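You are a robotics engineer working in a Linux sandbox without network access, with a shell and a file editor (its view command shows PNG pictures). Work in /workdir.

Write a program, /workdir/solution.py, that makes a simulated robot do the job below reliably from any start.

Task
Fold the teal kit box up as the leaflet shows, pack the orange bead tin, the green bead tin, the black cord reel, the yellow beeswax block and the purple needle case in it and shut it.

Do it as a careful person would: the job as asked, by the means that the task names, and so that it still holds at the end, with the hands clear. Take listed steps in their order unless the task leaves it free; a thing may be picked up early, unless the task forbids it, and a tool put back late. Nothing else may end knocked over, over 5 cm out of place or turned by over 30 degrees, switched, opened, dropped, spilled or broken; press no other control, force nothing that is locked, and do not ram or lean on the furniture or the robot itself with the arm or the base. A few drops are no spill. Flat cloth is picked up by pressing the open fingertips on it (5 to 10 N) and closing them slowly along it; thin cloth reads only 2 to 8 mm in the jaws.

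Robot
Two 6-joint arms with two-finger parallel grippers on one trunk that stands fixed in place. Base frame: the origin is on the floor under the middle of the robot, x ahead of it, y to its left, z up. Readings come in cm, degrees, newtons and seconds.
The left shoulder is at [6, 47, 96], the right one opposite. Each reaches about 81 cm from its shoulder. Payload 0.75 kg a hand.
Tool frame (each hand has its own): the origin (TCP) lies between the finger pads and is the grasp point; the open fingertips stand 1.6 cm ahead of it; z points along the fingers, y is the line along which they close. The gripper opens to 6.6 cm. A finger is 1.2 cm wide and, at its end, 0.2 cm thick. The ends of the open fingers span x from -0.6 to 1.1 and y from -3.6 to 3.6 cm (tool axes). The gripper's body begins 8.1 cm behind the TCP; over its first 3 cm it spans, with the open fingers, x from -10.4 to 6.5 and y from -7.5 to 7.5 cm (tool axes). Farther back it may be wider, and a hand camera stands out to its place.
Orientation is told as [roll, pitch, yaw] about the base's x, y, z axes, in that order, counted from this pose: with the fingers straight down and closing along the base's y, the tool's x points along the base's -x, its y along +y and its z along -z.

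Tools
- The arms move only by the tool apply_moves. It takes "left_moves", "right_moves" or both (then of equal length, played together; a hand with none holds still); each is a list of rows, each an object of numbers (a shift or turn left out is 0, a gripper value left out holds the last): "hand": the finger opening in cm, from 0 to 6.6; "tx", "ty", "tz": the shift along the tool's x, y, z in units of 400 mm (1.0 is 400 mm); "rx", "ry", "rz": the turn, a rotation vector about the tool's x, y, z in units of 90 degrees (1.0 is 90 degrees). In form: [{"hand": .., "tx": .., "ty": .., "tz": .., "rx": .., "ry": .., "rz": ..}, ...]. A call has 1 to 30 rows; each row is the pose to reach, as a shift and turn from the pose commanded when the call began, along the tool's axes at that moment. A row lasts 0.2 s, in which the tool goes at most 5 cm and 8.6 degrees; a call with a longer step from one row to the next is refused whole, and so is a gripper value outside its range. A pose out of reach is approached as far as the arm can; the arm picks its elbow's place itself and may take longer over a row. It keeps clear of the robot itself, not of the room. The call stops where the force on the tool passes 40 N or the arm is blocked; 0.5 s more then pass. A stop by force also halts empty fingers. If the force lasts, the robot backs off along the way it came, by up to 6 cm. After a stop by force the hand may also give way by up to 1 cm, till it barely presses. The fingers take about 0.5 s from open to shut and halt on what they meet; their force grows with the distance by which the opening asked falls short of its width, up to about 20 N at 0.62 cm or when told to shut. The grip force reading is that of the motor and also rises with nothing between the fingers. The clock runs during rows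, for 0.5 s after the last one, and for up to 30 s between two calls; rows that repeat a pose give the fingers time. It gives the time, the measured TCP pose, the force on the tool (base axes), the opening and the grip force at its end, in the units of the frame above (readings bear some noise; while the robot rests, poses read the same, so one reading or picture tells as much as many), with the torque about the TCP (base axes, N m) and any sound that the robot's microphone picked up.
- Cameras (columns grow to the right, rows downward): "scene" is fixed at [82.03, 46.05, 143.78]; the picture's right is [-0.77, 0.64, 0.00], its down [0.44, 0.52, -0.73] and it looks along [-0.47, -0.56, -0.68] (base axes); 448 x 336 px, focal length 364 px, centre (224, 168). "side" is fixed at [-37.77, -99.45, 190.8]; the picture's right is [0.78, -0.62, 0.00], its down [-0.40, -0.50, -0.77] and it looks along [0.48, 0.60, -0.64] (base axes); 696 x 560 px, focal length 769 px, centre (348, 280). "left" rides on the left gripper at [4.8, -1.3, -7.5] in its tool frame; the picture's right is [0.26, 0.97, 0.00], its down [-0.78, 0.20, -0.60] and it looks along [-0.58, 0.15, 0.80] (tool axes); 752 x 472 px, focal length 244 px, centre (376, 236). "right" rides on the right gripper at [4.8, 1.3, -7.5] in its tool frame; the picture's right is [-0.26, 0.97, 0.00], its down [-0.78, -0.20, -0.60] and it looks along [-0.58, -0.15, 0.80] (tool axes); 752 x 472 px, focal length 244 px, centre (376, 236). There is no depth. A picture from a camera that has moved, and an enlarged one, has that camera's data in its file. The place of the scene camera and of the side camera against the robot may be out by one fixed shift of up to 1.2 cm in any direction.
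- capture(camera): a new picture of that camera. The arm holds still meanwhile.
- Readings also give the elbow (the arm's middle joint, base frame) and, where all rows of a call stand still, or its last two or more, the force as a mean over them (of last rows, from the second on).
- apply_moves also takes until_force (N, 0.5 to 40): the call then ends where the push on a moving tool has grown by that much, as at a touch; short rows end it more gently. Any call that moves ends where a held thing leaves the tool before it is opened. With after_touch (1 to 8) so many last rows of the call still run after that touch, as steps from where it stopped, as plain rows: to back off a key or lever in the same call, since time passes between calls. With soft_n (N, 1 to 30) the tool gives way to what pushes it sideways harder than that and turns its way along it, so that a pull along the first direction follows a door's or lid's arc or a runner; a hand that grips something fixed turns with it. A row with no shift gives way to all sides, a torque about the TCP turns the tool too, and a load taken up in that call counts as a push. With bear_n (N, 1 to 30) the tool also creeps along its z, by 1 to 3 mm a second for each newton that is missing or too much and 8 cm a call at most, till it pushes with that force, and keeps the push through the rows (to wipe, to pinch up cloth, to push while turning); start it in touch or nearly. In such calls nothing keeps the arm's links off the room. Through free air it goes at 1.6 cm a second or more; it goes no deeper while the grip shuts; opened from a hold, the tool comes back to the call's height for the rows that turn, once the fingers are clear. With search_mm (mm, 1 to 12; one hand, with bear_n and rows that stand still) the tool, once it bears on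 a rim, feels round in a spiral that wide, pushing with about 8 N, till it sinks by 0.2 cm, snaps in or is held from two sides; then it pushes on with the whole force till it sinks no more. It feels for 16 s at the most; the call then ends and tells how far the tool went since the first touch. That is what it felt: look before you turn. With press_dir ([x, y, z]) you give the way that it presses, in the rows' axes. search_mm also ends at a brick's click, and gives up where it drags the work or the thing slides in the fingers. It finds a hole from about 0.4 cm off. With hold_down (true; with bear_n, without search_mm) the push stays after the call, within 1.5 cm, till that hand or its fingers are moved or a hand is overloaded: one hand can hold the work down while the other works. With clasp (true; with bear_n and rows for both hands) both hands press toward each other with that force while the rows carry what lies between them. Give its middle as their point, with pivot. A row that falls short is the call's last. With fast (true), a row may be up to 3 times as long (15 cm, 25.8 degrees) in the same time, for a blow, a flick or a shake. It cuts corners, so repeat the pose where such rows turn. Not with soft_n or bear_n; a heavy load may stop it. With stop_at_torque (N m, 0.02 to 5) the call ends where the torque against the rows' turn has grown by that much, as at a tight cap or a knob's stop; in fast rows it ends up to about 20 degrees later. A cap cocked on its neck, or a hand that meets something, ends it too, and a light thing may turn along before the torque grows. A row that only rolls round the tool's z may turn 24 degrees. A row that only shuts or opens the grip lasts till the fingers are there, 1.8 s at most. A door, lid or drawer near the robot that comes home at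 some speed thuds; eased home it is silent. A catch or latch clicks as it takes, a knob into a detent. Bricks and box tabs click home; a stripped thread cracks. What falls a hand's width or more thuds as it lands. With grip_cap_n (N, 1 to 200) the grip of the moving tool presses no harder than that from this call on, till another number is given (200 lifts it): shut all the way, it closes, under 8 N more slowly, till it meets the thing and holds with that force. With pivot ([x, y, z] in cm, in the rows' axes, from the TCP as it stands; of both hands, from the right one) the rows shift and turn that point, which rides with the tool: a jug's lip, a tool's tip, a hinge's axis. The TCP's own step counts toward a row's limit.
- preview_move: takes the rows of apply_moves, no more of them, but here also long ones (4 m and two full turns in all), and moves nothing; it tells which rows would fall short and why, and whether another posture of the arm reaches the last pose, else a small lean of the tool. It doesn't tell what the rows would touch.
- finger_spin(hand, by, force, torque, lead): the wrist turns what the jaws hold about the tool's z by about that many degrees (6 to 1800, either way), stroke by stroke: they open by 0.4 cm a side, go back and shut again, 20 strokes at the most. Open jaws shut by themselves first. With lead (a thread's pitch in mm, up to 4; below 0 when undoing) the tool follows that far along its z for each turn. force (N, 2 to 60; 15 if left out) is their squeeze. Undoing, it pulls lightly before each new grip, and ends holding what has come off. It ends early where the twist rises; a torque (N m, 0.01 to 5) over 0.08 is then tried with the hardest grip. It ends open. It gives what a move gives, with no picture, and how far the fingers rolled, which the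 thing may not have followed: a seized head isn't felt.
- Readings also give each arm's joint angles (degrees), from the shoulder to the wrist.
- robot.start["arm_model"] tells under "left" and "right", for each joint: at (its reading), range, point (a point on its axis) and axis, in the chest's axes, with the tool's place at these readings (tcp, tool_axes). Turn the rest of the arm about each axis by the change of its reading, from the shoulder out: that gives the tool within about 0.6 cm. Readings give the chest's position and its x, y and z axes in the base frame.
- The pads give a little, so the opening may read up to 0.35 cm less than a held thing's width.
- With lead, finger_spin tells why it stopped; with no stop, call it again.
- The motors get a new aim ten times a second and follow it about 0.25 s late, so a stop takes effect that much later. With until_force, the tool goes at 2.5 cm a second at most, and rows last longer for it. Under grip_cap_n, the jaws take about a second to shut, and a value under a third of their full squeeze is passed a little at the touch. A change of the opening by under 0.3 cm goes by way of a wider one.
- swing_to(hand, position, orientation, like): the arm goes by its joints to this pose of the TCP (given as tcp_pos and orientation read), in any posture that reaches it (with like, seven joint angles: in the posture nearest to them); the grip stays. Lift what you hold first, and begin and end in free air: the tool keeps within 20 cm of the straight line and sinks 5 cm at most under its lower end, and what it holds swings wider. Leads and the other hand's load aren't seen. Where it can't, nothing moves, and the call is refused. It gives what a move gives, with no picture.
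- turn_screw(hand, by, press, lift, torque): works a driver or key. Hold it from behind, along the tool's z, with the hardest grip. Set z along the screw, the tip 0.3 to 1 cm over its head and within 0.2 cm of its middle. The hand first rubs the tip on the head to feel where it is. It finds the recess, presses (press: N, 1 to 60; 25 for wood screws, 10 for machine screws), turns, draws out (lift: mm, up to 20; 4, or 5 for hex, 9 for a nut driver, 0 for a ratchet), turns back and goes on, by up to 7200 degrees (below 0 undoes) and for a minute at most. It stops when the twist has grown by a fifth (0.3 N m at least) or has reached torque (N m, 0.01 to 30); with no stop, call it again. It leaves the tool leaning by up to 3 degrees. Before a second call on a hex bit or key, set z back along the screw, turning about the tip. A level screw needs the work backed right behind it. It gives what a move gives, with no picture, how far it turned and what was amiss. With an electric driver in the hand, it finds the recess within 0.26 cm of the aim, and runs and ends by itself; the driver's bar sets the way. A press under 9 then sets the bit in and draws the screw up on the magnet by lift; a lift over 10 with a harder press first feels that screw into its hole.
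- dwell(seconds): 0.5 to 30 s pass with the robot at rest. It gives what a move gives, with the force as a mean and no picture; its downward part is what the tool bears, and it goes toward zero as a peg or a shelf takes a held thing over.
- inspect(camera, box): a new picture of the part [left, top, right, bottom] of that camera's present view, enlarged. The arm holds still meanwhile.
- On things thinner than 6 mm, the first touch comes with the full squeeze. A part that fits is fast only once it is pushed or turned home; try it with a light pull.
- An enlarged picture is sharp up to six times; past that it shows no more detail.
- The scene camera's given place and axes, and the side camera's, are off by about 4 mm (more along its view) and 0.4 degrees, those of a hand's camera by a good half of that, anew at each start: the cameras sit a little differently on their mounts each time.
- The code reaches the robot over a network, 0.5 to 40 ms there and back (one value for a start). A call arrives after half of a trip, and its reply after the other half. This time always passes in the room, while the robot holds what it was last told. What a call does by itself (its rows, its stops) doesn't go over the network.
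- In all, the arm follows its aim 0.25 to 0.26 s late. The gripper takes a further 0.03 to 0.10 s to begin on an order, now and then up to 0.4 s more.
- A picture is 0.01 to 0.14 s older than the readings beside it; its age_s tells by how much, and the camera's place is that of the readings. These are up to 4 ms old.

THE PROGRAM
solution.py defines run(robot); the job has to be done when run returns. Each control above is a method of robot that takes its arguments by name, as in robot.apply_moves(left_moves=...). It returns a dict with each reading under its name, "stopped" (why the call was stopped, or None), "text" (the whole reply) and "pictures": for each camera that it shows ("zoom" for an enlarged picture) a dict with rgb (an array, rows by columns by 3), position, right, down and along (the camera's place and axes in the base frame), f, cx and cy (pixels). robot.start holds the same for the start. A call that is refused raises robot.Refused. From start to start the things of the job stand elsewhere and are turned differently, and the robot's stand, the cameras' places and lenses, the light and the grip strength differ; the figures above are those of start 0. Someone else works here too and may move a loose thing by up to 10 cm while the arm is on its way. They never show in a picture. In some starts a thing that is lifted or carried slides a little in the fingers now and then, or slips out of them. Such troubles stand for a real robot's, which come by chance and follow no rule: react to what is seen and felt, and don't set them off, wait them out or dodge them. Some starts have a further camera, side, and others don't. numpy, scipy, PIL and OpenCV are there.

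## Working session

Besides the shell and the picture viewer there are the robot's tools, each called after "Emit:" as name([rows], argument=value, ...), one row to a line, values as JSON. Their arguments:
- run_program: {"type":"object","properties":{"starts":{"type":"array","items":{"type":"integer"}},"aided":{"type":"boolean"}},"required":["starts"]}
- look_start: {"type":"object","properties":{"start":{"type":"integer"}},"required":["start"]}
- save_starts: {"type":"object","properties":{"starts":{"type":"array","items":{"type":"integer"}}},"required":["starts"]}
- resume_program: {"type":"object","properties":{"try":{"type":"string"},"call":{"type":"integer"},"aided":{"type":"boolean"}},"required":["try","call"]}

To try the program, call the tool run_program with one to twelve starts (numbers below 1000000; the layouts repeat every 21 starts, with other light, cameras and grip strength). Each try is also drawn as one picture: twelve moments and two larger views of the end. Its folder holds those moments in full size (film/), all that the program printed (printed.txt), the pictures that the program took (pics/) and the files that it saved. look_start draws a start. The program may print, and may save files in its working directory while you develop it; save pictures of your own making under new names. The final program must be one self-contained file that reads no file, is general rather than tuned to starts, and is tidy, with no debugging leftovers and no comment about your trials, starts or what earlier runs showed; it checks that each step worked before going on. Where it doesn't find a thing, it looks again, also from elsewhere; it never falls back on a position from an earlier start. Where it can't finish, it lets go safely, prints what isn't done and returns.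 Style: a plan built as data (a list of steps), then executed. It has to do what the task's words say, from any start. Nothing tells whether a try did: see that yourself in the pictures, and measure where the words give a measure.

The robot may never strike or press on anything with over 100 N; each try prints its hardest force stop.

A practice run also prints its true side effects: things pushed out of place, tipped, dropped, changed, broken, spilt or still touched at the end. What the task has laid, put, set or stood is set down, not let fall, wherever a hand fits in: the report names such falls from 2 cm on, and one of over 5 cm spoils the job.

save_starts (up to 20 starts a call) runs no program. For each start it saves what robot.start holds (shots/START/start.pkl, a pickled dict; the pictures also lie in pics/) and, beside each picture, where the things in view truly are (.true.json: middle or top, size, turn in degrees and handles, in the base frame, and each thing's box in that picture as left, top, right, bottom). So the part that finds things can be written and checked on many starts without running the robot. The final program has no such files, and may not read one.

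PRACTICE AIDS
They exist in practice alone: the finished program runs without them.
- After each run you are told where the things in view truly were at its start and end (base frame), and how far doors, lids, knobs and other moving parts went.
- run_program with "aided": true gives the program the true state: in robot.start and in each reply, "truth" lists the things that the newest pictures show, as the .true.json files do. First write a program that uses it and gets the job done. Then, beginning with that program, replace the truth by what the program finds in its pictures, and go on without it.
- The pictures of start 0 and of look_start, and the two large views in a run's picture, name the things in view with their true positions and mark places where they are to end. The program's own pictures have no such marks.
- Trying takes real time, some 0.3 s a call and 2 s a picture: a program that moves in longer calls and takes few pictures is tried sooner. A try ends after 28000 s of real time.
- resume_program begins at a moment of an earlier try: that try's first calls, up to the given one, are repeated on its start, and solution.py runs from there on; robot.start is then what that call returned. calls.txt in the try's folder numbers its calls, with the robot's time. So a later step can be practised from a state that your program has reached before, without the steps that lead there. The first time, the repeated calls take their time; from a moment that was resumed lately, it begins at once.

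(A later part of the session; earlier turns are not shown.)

```bash
cd /workdir && awk '/^# wall top/{f=1} f' runs/081_start9/log.txt | grep -v ' end \|shut' | cut -c1-150; grep -B3 -A1 STOP runs/081_start9/log.txt | head -12 | cut -c1-150
```

```text
# wall top call 264 t=462
  264 route [36.0,14.0,140.0] 3.25 14.83 1 w6.60 g0 F1 | FW0 WT-0 IW-0 @40.9,16.8,-118 t0
  273 look 0 0.79 [] w6.60 g0 F1 | FW0 WT-0 IW-0 @36.4,13.5,141 t0
  275 look 1 0.80 [] w6.60 g0 F-3 | FW0 WT-0 IW-0 @36.4,13.5,141 t0
  285 level 0.03 [[-1.82,0.23],[4.41,0.0]] w6.24 g0 F20 | FW-0 WT0 IW0 @36.1,13.4,141 t0
  287 tilt [[-1.85,0.26],[3.98,1.8]] w6.03 g10 F26 | FW-0 WT12 IW12 @36.0,13.4,141 t0
  289 level 0.01 [[-1.89,0.22],[4.7,-0.03]] w6.60 g0 F24 | FW-0 WT1 IW-1 @35.9,13.4,141 t0
  291 tilt [[-0.0,0.36],[3.25,3.39]] w4.44 g10 F31 | FW-0 WT35 IW13 @36.0,13.6,141 t0
  295 look 0 0.80 [15.65,17.56] w6.60 g0 F1 | FW-0 WT10 IW-1 @36.2,13.8,141 t0
  297 look 1 0.82 [7.26,7.12] w6.60 g0 F-3 | FW-0 WT10 IW-1 @36.2,13.8,141 t0
= est FW2 WT-11 IW19 BW-1 LID2 FL-2 LS79 LF78 LB87 RS78 RF74 RB86 RW-2 @36.2,13.6,140
= tru WT10 LS80 LF77 LB87 RS77 RF73 RB86 @36.2,13.8,141 t0
# wall top call 297 t=529
  307 level 0.03 [[-1.99,0.21],[4.24,-0.02]] w6.24 g0 F19 | FW-0 WT10 IW-1 @35.8,13.5,141 t0
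  309 tilt [[-0.77,0.38],[2.54,3.52]] w4.56 g8 F30 | FW-0 WT49 IW12 @35.7,13.5,141 t0
  313 look 0 0.83 [14.15,13.59] w6.57 g0 F1 | FW-0 WT22 IW-1 @35.8,13.6,141 t0
= est FW2 WT3 IW18 BW-2 LID3 FL-2 LS79 LF77 LB88 RS77 RF73 RB87 RW-1 @35.7,13.3,140
= tru WT22 LS80 LF77 LB87 RS77 RF73 RB86 @35.8,13.6,141 t0
# wall top call 313 t=561
  316 scoop [[0.01,1.8],[3.68,0.32]] w3.96 g0 F-4 | FW-0 WT22 IW-1 @35.8,13.6,141 t0
  317 grip [[1.79,1.56],[2.84,1.12]] w1.14 g31 F10 | FW-0 WT22 IW9 @35.5,13.1,140 t0
  318 turned [[-2.08,2.59],[-1.95,2.71]] w0.18 g33 F9 | FW-0 WT101 IW32 @35.5,13.4,142 t0
  319 opened [[-3.83,0.39],[-1.24,2.8]] w3.54 g0 F12 | FW-0 WT92 IW25 @35.1,13.0,142 t0
  321 pressed [[-3.53,0.36],[-1.68,2.07]] w2.52 g0 F25 | FW0 WT103 IW25 @35.1,13.1,142 t0
  325 look 0 0.84 [12.66,12.91] w6.57 g0 F-4 | FW0 WT54 IW14 @35.0,13.0,142 t0
= est WT41 IW28 BW-3 LID4 FL-1 LS80 LF77 LB88 RS77 RF74 RB87 RW-3 @34.8,12.7,141
= tru WT54 IW14 LS80 LF77 LB87 RS77 RF73 RB86 @35.0,13.0,142 t0
# front wall call 325 t=583
  334 level 0.02 [[-2.79,0.2],[3.44,-0.05]] w6.24 g0 F19 | FW0 WT55 IW15 @33.7,11.3,143 t0
  336 tilt [[-2.73,0.22],[2.09,1.45]] w4.98 g9 F24 | FW19 WT83 IW15 @33.6,11.3,143 t0
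  338 level 0.01 [[-2.78,0.2],[3.82,-0.05]] w6.60 g0 F23 | FW3 WT54 IW15 @33.6,11.3,143 t0
  340 tilt [[-1.83,0.38],[1.2,3.16]] w4.11 g10 F31 | FW52 WT77 IW14 @33.7,11.4,143 t0
  344 look 0 0.82 [0.98] w6.60 g0 F-4 | FW25 WT54 IW15 @33.7,11.4,143 t0
= est FW26 WT43 IW26 BW-3 LID4 FL-1 LS78 LF78 LB88 RS75 RF74 RB87 RW-3 @33.5,11.2,142
= tru FW25 WT54 IW15 LS78 LF77 LB87 RS75 RF73 RB86 @33.7,11.4,143 t0
# front wall call 344 t=617
  344 aside green bead tin w6.60 g0 F-4 | FW25 WT54 IW15 @33.7,11.4,143 t0
  347 measured right [27.65,-14.1,13.73] [27.9,-13.55,90.0] [29.0,-21.12,45.0] w6.60 g0 F3 | FW25 WT54 IW15 @33.7,11.4,143 t0
  351 carry 3.57 w3.57 g9 F1 | FW25 WT54 IW15 @33.7,11.4,143 t0
  352 carry 3.57 w3.57 g10 F-5 | FW25 WT54 IW15 @33.7,11.4,143 t0
  353 carry 3.57 w3.57 g10 F-5 | FW25 WT54 IW15 @33.7,11.4,143 t0
  364 look 0 0.84 [] w6.60 g0 F-2 | FW25 WT54 IW15 @33.7,11.4,143 t0
  367 scoop [[-1.97,2.11],[2.92,0.14]] w5.28 g0 F-4 | FW25 WT54 IW15 @33.6,11.3,143 t0
  368 grip [[1.02,1.46],[1.99,1.05]] w1.05 g30 F8 | FW30 WT47 IW12 @33.1,10.4,142 t0
  369 turned [[-0.85,2.84],[-0.12,3.1]] w0.78 g20 F17 | FW81 WT35 IW9 @33.0,10.3,143 t0
  374 look 0 0.37 [2.75] w6.60 g0 F-4 | FW45 WT45 IW10 @31.4,8.2,143 t0
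  376 look 1 0.70 [0.59] w6.60 g0 F-2 | FW45 WT45 IW10 @31.4,8.2,143 t0
  378 look 2 0.76 [0.37] w6.60 g0 F4 | FW45 WT45 IW10 @31.4,8.2,143 t0
= est FW44 WT48 IW8 BW-4 LID5 FL-3 LS75 LF78 LB88 RS73 RF73 RB87 RW45 @31.2,8.0,143
= tru FW45 WT45 IW10 LS75 LF77 LB87 RS73 RF73 RB86 @31.4,8.2,143 t0
# inner wall call 378 t=683
  381 grip [[2.46,6.15],[2.64,6.18]] w0.18 g33 F2 | FW45 WT45 IW11 @31.4,8.2,143 t0
  382 turned [[-0.22,5.54],[-0.11,5.69]] w0.18 g33 F4 | FW54 WT71 IW17 @31.1,7.8,144 t0
  383 outer [[-4.47,3.96],[-2.15,4.94]] w2.52 g1 F6 | FW71 WT80 IW19 @31.0,7.8,144 t0
  384 outer [[-3.31,5.76],[-2.53,5.31]] w0.90 g0 F8 | FW64 WT80 IW20 @30.6,7.2,144 t0
  385 inner [[-2.96,5.09],[-2.03,5.16]] w0.93 g0 F3 | FW58 WT86 IW22 @30.3,7.4,144 t0
  386 inner [[-3.71,4.78],[1.59,5.16]] w5.31 g1 F1 | FW62 WT87 IW24 @30.3,7.1,144 t0
  387 inner [[-4.99,3.89],[0.29,3.95]] w5.28 g0 F8 | FW77 WT86 IW27 @30.2,7.0,144 t0
  388 inner [[-5.42,3.41],[-0.85,3.1]] w4.59 g0 F19 | FW81 WT67 IW53 @30.2,6.8,144 t0
  389 inner [[-5.29,2.27],[-1.61,2.0]] w3.69 g6 F16 | FW91 WT42 IW89 @30.3,6.9,144 t0
  STOP stopped in row 2 (left hand): the held thing left the tool; the commanded pose is now the measured one
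  390 inner [[-4.25,0.87],[-1.58,0.69]] w2.67 g2 F-0 | FW88 WT66 IW88 @29.8,7.2,143 t1
  391 inner [[-3.5,1.04],[-1.62,0.88]] w1.89 g0 F-4 | FW89 WT72 IW100 @30.2,6.7,143 t0
  392 inner [[-3.07,2.62],[-1.79,2.48]] w1.29 g14 F-5 | FW89 WT72 IW100 @30.8,6.4,143 t2
  393 squeeze [[-2.75,2.65],[-1.91,2.56]] w0.84 g33 F-4 | FW90 WT72 IW108 @30.5,6.3,143 t5
  394 square [[-2.45,1.27],[-1.64,1.27]] w0.81 g33 F1 | FW90 WT76 IW105 @30.3,6.9,143 t0
  398 look 0 0.68 [0.32,2.0,3.72] w6.60 g0 F-4 | FW90 WT77 IW102 @30.3,6.9,143 t0
  400 look 1 0.63 [0.37,2.01,4.96] w6.60 g0 F-3 | FW90 WT77 IW102 @30.3,6.9,143 t0
  402 look 2 0.80 [0.25,1.29,1.11] w6.60 g0 F1 | FW90 WT77 IW102 @30.3,6.9,143 t0
= est FW90 WT2 IW180 BW-2 FL-3 LS88 LF83 LB85 LW8 RS89 RF79 RB82 RW44 @30.2,6.9,143
= tru FW90 WT77 IW102 LS88 LF90 LB87 RS88 RF90 RB85 @30.3,6.9,143 t0
  91 grip [[0.04,2.72],[0.22,2.72]] w0.18 g33 F0 | LS89 @37.6,7.3,-81 t0
  92 turned [[-1.48,1.87],[-1.35,1.99]] w0.18 g33 F8 | LS132 @37.5,7.4,-81 t0
  93 opened [[-2.7,0.36],[-0.84,2.1]] w2.55 g0 F10 | LS123 @37.6,7.2,-81 t0
  STOP stopped in row 5 (left hand): the held thing left the tool; the commanded pose is now the measured one
  95 pressed [[-1.05,0.5],[-0.29,1.3]] w1.11 g4 F0 | LS130 @37.3,7.5,-81 t0
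--
  180 grip [[0.39,2.62],[0.57,2.62]] w0.18 g33 F1 | RS90 @39.3,14.0,-118 t1
  181 turned [[-1.45,1.82],[-1.32,1.94]] w0.18 g33 F7 | RS132 @39.3,14.4,-119 t0
  182 opened [[-2.56,0.38],[-0.75,2.04]] w2.46 g0 F10 | RS117 @39.6,14.9,-120 t0
  STOP stopped in row 4 (left hand): the held thing left the tool; the commanded pose is now the measured one
  STOP stopped in row 1 (left hand): the force on the tool passed its limit at 40 N (the readings are from after the stop); the commanded
! right side: stopped in row 1 (left hand): the force on the tool passed its limit at 40 N (the readings are from after the stop); the commanded pose 
```

```bash
cd /workdir && awk '/^# left front ear/{f=1} f' runs/081_start0/log.txt | grep -v ' end \|shut' | cut -c1-150; echo; awk '/^# front wall/{f=1} f' runs/081_start4/log.txt | grep -v ' end \|shut\|level\|carry' | cut -c1-150 | head -70
```

```text
# left front ear call 268 t=414
  273 swept w0.66 g1 F15 | LF146 @36.4,12.3,51 t0
  277 look 0 0.75 [0.82] w6.58 g0 F2 | LF80 @36.1,12.5,50 t0
  279 look 1 0.77 [0.41] w6.58 g0 F-4 | LF80 @36.1,12.5,50 t0
= est FW1 WT-3 BW5 LID-5 LS77 LF81 RS81 RW-3 @36.6,12.6,50
= tru LS76 LF80 RS81 @36.1,12.5,50 t0
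# right front ear call 279 t=434
  284 swept w0.80 g12 F19 | RF145 @34.2,13.5,39 t0
  288 look 0 0.84 [0.53] w6.58 g0 F2 | RF81 @34.1,13.6,39 t0
= est FW1 WT-2 BW5 LID-6 LS77 LF80 RS70 RF82 RW-2 @34.4,13.9,40
= tru LS76 LF80 RS70 RF81 @34.1,13.6,39 t0
# right back ear call 288 t=453
  STOP stopped in row 26 (left hand): the held thing left the tool; the commanded pose is now the measured one
  293 swept w0.49 g6 F2 | RB147 @34.6,12.6,49 t0
  298 look 0 0.87 [0.47] w6.61 g0 F-3 | RB87 @34.6,12.5,48 t0
= est FW2 WT-3 BW7 LID-7 FL-2 LS76 LF80 RS65 RF81 RB88 RW-2 @35.1,12.8,48
= tru LS76 LF79 RS67 RF81 RB87 @34.6,12.5,48 t0
# left back ear call 298 t=485
  303 swept w0.66 g2 F18 | LB1 @27.5,-1.9,-71 t10
  308 look 0 0.09 [40.0] w6.40 g0 F-3 | LB1 @27.5,-1.9,-71 t0
  310 look 1 0.08 [5.01] w6.40 g0 F3 | LB1 @27.5,-1.9,-71 t0
  312 look 2 0.15 [8.12] w6.40 g0 F0 | LB1 @27.5,-1.9,-71 t0
  314 look 3 0.24 [4.14] w6.40 g0 F-2 | LB1 @27.5,-1.9,-71 t0
  316 look 4 0.20 [2.82] w6.40 g0 F3 | LB1 @27.5,-1.9,-71 t0
= est FW2 WT-3 BW7 LID-7 FL-2 LS76 LF80 RS65 RF81 RB88 RW-2 @35.1,12.8,48
= tru FW-1 LS29 LF80 LW1 RS67 RF79 RB86 @27.5,-1.9,-71 t0
TROUBLE the box can't be made out

# front wall call 331 t=553
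  341 tilt [[-2.39,0.23],[1.98,1.34]] w4.52 g10 F23 | FW15 WT47 IW50 @45.0,32.0,-47 t0
  345 tilt [[-2.4,0.35],[0.88,3.32]] w4.43 g9 F29 | FW38 WT60 IW50 @44.9,31.9,-47 t0
  349 look 0 0.90 [2.13] w6.57 g0 F-4 | FW14 WT31 IW43 @45.0,32.0,-47 t0
  351 look 1 0.92 [0.53] w6.57 g0 F3 | FW14 WT31 IW43 @45.0,32.0,-47 t0
= est FW15 WT22 IW51 BW-2 LID4 FL-2 LS80 LF73 LB90 RS76 RF77 RB90 RW-1 @45.3,32.3,-47
= tru FW14 WT31 IW43 LS80 LF73 LB89 RS75 RF77 RB88 @45.0,32.0,-47 t0
# front wall call 351 t=585
  360 tilt [[-1.05,0.3],[1.96,3.17]] w4.16 g8 F30 | FW70 WT48 IW38 @45.6,32.3,-49 t0
  364 look 0 0.96 [0.8] w6.57 g0 F-5 | FW35 WT31 IW41 @45.6,32.2,-49 t0
= est FW37 WT24 IW46 BW-3 LID5 FL-3 LS75 LF74 LB90 RS75 RF78 RB89 @45.8,32.6,-48
= tru FW35 WT31 IW41 LS75 LF73 LB89 RS75 RF77 RB88 @45.6,32.2,-49 t0
# front wall call 364 t=607
  367 scoop [[-2.24,2.35],[2.77,0.73]] w5.26 g0 F2 | FW35 WT31 IW41 @45.7,32.3,-49 t0
  368 grip [[1.04,2.01],[1.7,1.79]] w0.70 g26 F5 | FW48 WT22 IW19 @46.3,32.3,-49 t0
  369 turned [[-0.67,2.69],[-0.37,2.74]] w0.30 g32 F11 | FW91 WT7 IW12 @46.1,32.4,-50 t0
  374 look 0 0.76 [0.73] w6.57 g0 F-2 | FW54 WT15 IW25 @47.3,32.7,-51 t0
  376 look 1 0.89 [0.45] w6.57 g0 F1 | FW54 WT15 IW25 @47.3,32.7,-51 t0
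= est FW55 WT10 IW29 BW-2 LID3 FL-3 LS73 LF76 LB90 RS74 RF78 RB89 @47.6,32.9,-51
= tru FW54 WT15 IW25 LS73 LF76 LB89 RS74 RF77 RB88 @47.3,32.7,-51 t0
# inner wall call 376 t=647
  379 grip [[2.47,6.69],[2.64,6.7]] w0.17 g32 F2 | FW53 WT15 IW26 @47.3,32.7,-51 t0
  380 turned [[-0.75,6.26],[-0.65,6.4]] w0.17 g33 F5 | FW70 WT28 IW45 @47.2,32.8,-51 t0
  381 outer [[-5.24,4.24],[-2.91,5.22]] w2.53 g1 F3 | FW87 WT32 IW56 @47.2,32.8,-51 t0
  382 outer [[-3.98,6.01],[-3.21,5.56]] w0.89 g0 F5 | FW84 WT31 IW58 @47.3,32.8,-51 t0
  383 inner [[-3.48,5.39],[-2.55,5.47]] w0.93 g1 F4 | FW81 WT32 IW59 @46.7,32.9,-52 t0
  384 inner [[-3.74,4.92],[1.58,5.41]] w5.34 g0 F-1 | FW44 WT37 IW62 @46.8,32.7,-52 t0
  385 inner [[-5.33,5.0],[0.05,5.07]] w5.38 g1 F27 | FW57 WT40 IW67 @46.8,32.7,-52 t0
  STOP stopped in row 3 (left hand): the force on the tool passed its limit at 49 N (the readings are from after the stop); the commanded
! inner wall: stopped in row 3 (left hand): the force on the tool passed its limit at 49 N (the readings are from after the stop); the commanded pose 
  389 look 0 0.89 [0.55,2.12,2.04] w6.57 g0 F-4 | FW54 WT21 IW36 @47.4,32.7,-51 t0
= est FW53 WT11 IW23 BW-3 LID4 FL-2 LS82 LF80 LB90 LW2 RS81 RF81 RB89 @47.6,33.1,-51
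= tru FW54 WT21 IW36 LS81 LF81 LB89 RS81 RF81 RB88 @47.4,32.7,-51 t0
# inner wall call 389 t=671
  392 grip [[2.95,6.6],[3.12,6.59]] w0.17 g33 F3 | FW42 WT16 IW29 @47.9,33.1,-51 t0
  393 turned [[-1.04,6.19],[-0.93,6.33]] w0.17 g33 F4 | FW57 WT32 IW53 @47.9,33.4,-51 t0
  394 outer [[-5.41,4.14],[-3.08,5.12]] w2.53 g1 F4 | FW77 WT37 IW62 @47.9,33.5,-51 t0
  395 outer [[-4.13,5.98],[-3.38,5.55]] w0.86 g0 F5 | FW75 WT36 IW60 @48.0,33.5,-51 t0
  396 inner [[-3.67,5.41],[-2.76,5.49]] w0.91 g0 F3 | FW72 WT35 IW62 @47.6,33.6,-52 t0
  397 inner [[-3.72,4.78],[1.6,5.25]] w5.34 g1 F-2 | FW48 WT27 IW45 @47.7,33.6,-52 t0
  398 inner [[-4.65,4.41],[0.77,4.52]] w5.42 g2 F16 | FW54 WT44 IW57 @47.9,33.6,-52 t0
  399 inner [[-5.37,2.11],[-0.78,1.84]] w4.60 g0 F2 | FW44 WT20 IW36 @50.5,35.3,-53 t0
  400 inner [[-4.61,1.07],[-1.03,0.87]] w3.59 g0 F2 | FW43 WT20 IW36 @50.8,35.4,-53 t0
  401 inner [[-4.22,0.76],[-1.39,0.59]] w2.83 g0 F2 | FW44 WT20 IW36 @50.9,35.4,-53 t0
  402 inner [[-3.7,0.83],[-1.94,0.68]] w1.77 g2 F-0 | FW55 WT21 IW36 @50.6,35.2,-52 t0
  403 inner [[-2.73,1.75],[-1.79,1.65]] w0.95 g2 F-5 | FW64 WT14 IW28 @49.9,34.4,-50 t3
  404 squeeze [[-2.39,1.89],[-2.18,1.87]] w0.21 g32 F-1 | FW82 WT-1 IW14 @49.5,34.1,-50 t0
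  405 square [[-2.17,1.8],[-1.98,1.8]] w0.19 g33 F21 | FW89 WT-0 IW11 @49.1,33.8,-51 t0
  409 look 0 0.83 [0.54,2.16,2.1] w6.59 g0 F-4 | FW54 WT11 IW26 @49.5,34.1,-50 t0
= est FW53 WT31 IW7 BW-2 LID3 FL-2 LS72 LF82 LB89 RS74 RF86 RB88 RW-2 @49.7,34.5,-50
= tru FW54 WT11 IW26 LS72 LF75 LB88 RS74 RF77 RB87 @49.5,34.1,-50 t0
# inner wall call 409 t=705
  412 grip [[2.58,6.62],[2.75,6.62]] w0.17 g33 F2 | FW53 WT11 IW26 @49.6,34.2,-50 t0
  413 turned [[-1.01,6.08],[-0.91,6.22]] w0.17 g33 F4 | FW65 WT28 IW50 @50.1,34.7,-51 t0
  414 outer [[-5.63,4.21],[-3.32,5.18]] w2.51 g1 F6 | FW86 WT32 IW58 @50.1,34.8,-51 t0
  415 outer [[-4.41,5.91],[-3.66,5.47]] w0.87 g0 F8 | FW83 WT32 IW58 @50.3,35.0,-51 t0
  416 inner [[-3.84,5.36],[-2.91,5.43]] w0.93 g1 F4 | FW78 WT32 IW65 @50.0,35.1,-51 t0
  417 inner [[-4.24,4.86],[1.04,5.29]] w5.30 g1 F-0 | FW84 WT33 IW66 @49.8,34.8,-52 t0
  418 inner [[-5.21,3.96],[0.05,4.01]] w5.26 g0 F7 | FW91 WT33 IW72 @50.0,34.8,-51 t0
  419 inner [[-5.33,2.07],[-0.75,1.84]] w4.58 g0 F3 | FW57 WT18 IW36 @52.1,35.8,-54 t0
  420 inner [[-4.73,0.97],[-1.17,0.76]] w3.57 g0 F2 | FW54 WT18 IW36 @52.6,36.0,-55 t0
  421 inner [[-4.13,0.82],[-1.33,0.67]] w2.81 g0 F3 | FW54 WT18 IW36 @52.8,36.1,-55 t0
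  422 inner [[-3.66,0.71],[-1.94,0.57]] w1.73 g2 F0 | FW59 WT18 IW36 @52.8,36.0,-55 t0
  423 inner [[-2.7,1.73],[-1.68,1.62]] w1.03 g0 F-4 | FW65 WT13 IW29 @52.1,35.3,-52 t3
  424 squeeze [[-2.19,1.79],[-2.0,1.77]] w0.19 g33 F0 | FW81 WT-1 IW14 @51.7,35.1,-51 t1
  425 square [[-1.88,1.47],[-1.69,1.47]] w0.19 g33 F18 | FW90 WT-1 IW12 @51.1,34.9,-51 t0
  429 look 0 0.88 [0.56,2.17,6.56] w6.59 g0 F-4 | FW54 WT10 IW26 @51.6,35.2,-51 t0
= est FW52 WT19 IW101 BW-2 LID3 FL-2 LS77 LF82 LB88 LW1 RS77 RF84 RB88 RW-1 @51.8,35.6,-51
= tru FW54 WT10 IW26 LS76 LF78 LB88 RS76 RF78 RB87 @51.6,35.2,-51 t0
# inner wall call 429 t=739
```

View /workdir/runs/081_start0/film.png

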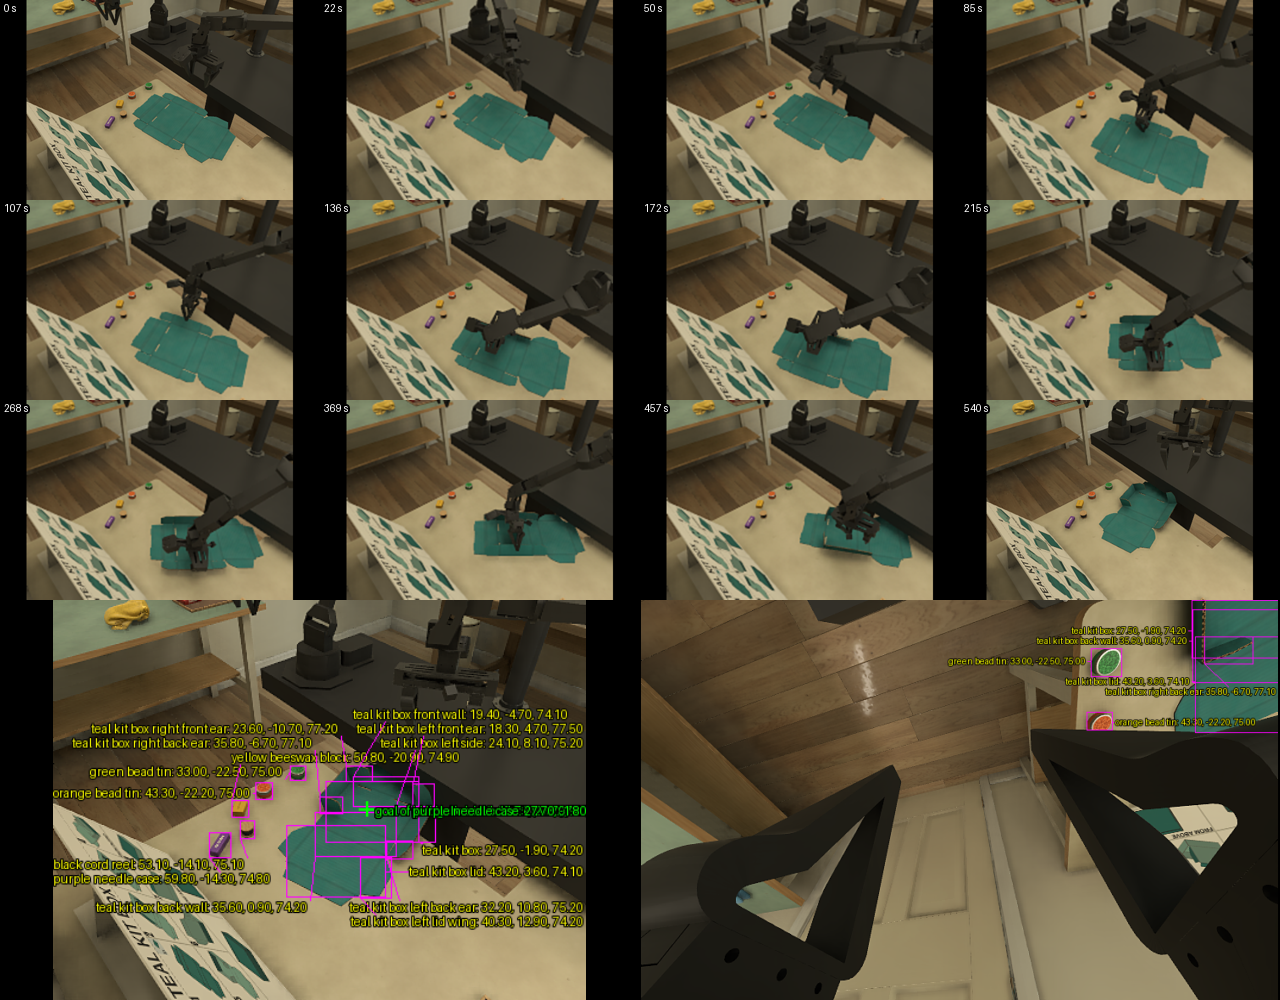

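```bash
cd /workdir && awk '/^# wall top/{f=1} /^# front wall/{f=0} f' runs/081_start4/log.txt | grep -v ' end \| look \|= est' | cut -c1-150; for s in 9 4; do awk '/^# left front ear/{f=1} /^# wall top/{f=0} f' runs/081_start$s/log.txt | grep 'swept\|= tru\|STOP' | cut -c1-100; done; grep -h -A3 "^# right side" runs/081_start0/log.txt | grep -v level | head -5; grep -h "tilt" runs/081_start*/log.txt | grep "[LR]S" | cut -c1-90
```

```text
# wall top call 270 t=449
  270 route [42.0,28.0,-40.0] 3.22 13.55 1 w6.59 g0 F-5 | FW0 WT-0 IW-0 @36.5,28.3,-141 t0
  291 level 0.03 [[-2.31,0.12],[4.0,-0.11]] w6.31 g1 F20 | FW-0 WT1 IW0 @41.2,29.4,-41 t0
  292 shut [[-2.34,0.13],[3.92,-0.1]] w6.27 g10 F18 | FW-0 WT1 IW0 @41.2,29.4,-41 t0
  293 tilt [[-2.28,0.15],[3.63,1.71]] w6.12 g10 F26 | FW-0 WT13 IW12 @41.2,29.4,-41 t0
  295 level -0.04 [[-2.31,0.08],[4.27,-0.22]] w6.59 g0 F24 | FW-0 WT1 IW-1 @41.1,29.5,-41 t0
  296 shut [[-2.24,0.09],[4.03,-0.19]] w6.27 g9 F20 | FW-0 WT1 IW-1 @41.0,29.4,-41 t0
  297 tilt [[-0.49,0.26],[2.74,3.29]] w4.43 g9 F29 | FW-0 WT36 IW12 @41.0,29.4,-41 t0
= tru WT11 LS81 LF72 LB89 RS75 RF76 RB88 @40.8,29.2,-41 t0
# wall top call 301 t=503
  311 level 0.02 [[-2.52,0.11],[3.81,-0.13]] w6.33 g0 F19 | FW-0 WT12 IW-1 @41.3,29.8,-41 t0
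  312 shut [[-2.54,0.13],[3.75,-0.12]] w6.29 g9 F17 | FW-0 WT12 IW-1 @41.3,29.9,-41 t0
  313 tilt [[-1.64,0.28],[1.84,3.59]] w4.81 g9 F30 | FW-0 WT56 IW12 @41.3,29.9,-41 t0
= tru WT26 LS81 LF72 LB89 RS75 RF76 RB88 @41.3,29.8,-41 t0
# wall top call 317 t=530
  320 scoop [[-0.46,2.22],[3.23,0.74]] w3.97 g0 F-5 | FW-0 WT26 IW0 @41.5,30.1,-41 t0
  321 grip [[1.44,1.61],[2.39,1.21]] w1.03 g30 F6 | FW-0 WT25 IW8 @42.0,30.6,-41 t0
  322 turned [[-2.1,2.4],[-1.97,2.51]] w0.17 g33 F10 | FW-0 WT50 IW82 @41.8,30.4,-41 t0
  323 opened [[-4.02,0.29],[-1.56,2.58]] w3.36 g0 F10 | FW-0 WT43 IW76 @42.2,30.9,-42 t0
  325 pressed [[-3.69,0.25],[-2.02,1.81]] w2.28 g0 F26 | FW0 WT51 IW82 @42.2,30.9,-42 t0
= tru WT29 IW43 LS81 LF72 LB89 RS75 RF76 RB88 @42.4,31.0,-43 t0
  229 swept w0.66 g3 F21 | LF142 @41.2,16.3,-116 t0
= tru LS74 LF78 RS80 @41.4,16.3,-117 t0
  238 swept w0.63 g3 F21 | RF138 @41.2,16.5,-117 t0
= tru LS74 LF77 RS76 RF73 @41.4,16.3,-117 t0
  248 swept w0.69 g1 F18 | LB148 @41.4,16.4,-118 t0
= tru LS75 LF77 LB88 RS76 RF73 @41.3,16.7,-118 t0
  259 swept w0.63 g2 F17 | RB145 @41.4,16.8,-117 t0
= tru LS75 LF77 LB87 RS77 RF73 RB86 @40.9,16.8,-118 t0
  219 swept w0.65 g4 F22 | LF137 @38.9,28.0,-134 t0
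= tru LS76 LF73 RS79 RB-1 @39.0,27.9,-135 t0
  228 swept w0.68 g3 F20 | RF141 @38.5,28.0,-137 t0
= tru LS76 LF73 RS75 RF77 RB-1 @38.5,27.9,-137 t0
  237 swept w0.76 g6 F19 | LB151 @37.1,27.9,-143 t0
= tru LS67 LF72 LB90 RS75 RF77 RB-1 @36.9,28.3,-142 t0
  265 swept w0.61 g2 F22 | RB149 @36.8,28.2,-140 t0
= tru LS67 LF72 LB89 RS75 RF76 RB89 @36.5,28.3,-141 t0
# right side call 123 t=181
  123 route [42.0,14.0,50.0] 3.74 4.20 1 w6.61 g0 F1 | RS0 @47.1,13.6,28 t0
  132 look 0 0.84 [] w6.61 g0 F2 | RS0 @41.2,13.4,49 t0
--
# right side call 166 t=253
  65 tilt [[-2.73,0.21],[3.16,1.77]] w6.09 g11 F24 | LS26 @45.8,11.3,25 t0
  69 tilt [[-0.35,0.34],[2.53,3.04]] w3.95 g12 F31 | LS54 @45.6,11.2,25 t0
  144 tilt [[-2.3,0.22],[3.26,1.66]] w5.74 g11 F24 | RS24 @40.6,13.2,49 t0
  148 tilt [[-0.67,0.3],[2.26,2.95]] w3.95 g12 F31 | RS52 @40.4,13.2,50 t0
  178 tilt [[-0.89,0.34],[1.74,2.79]] w3.60 g12 F32 | RS66 @39.8,13.5,51 t0
  50 tilt [[-1.6,0.17],[1.71,1.02]] w3.42 g1 F22 | RS0 @38.3,36.3,-134 t0
  54 tilt [[0.3,0.28],[1.38,1.26]] w1.46 g0 F13 | RS18 @36.9,35.4,-134 t0
  79 tilt [[-2.28,0.26],[-0.5,1.88]] w2.41 g0 F22 | RS117 @41.5,27.1,-137 t0
  156 tilt [[-2.58,0.17],[3.37,1.68]] w6.14 g10 F24 | LS25 @42.8,29.5,-140 t0
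  160 tilt [[-0.6,0.33],[2.48,3.13]] w4.16 g8 F26 | LS56 @42.8,29.7,-140 t0
  55 tilt [[-2.19,0.22],[3.49,1.85]] w5.91 g10 F23 | LS26 @38.0,7.1,-82 t0
  59 tilt [[0.3,0.35],[3.09,3.15]] w3.96 g10 F29 | LS57 @37.8,7.7,-82 t0
  155 tilt [[-2.48,0.2],[3.39,1.71]] w6.06 g10 F24 | RS25 @39.1,13.0,-117 t0
  160 tilt [[-0.27,0.35],[2.67,3.01]] w3.96 g9 F26 | RS53 @39.0,12.9,-117 t0
```

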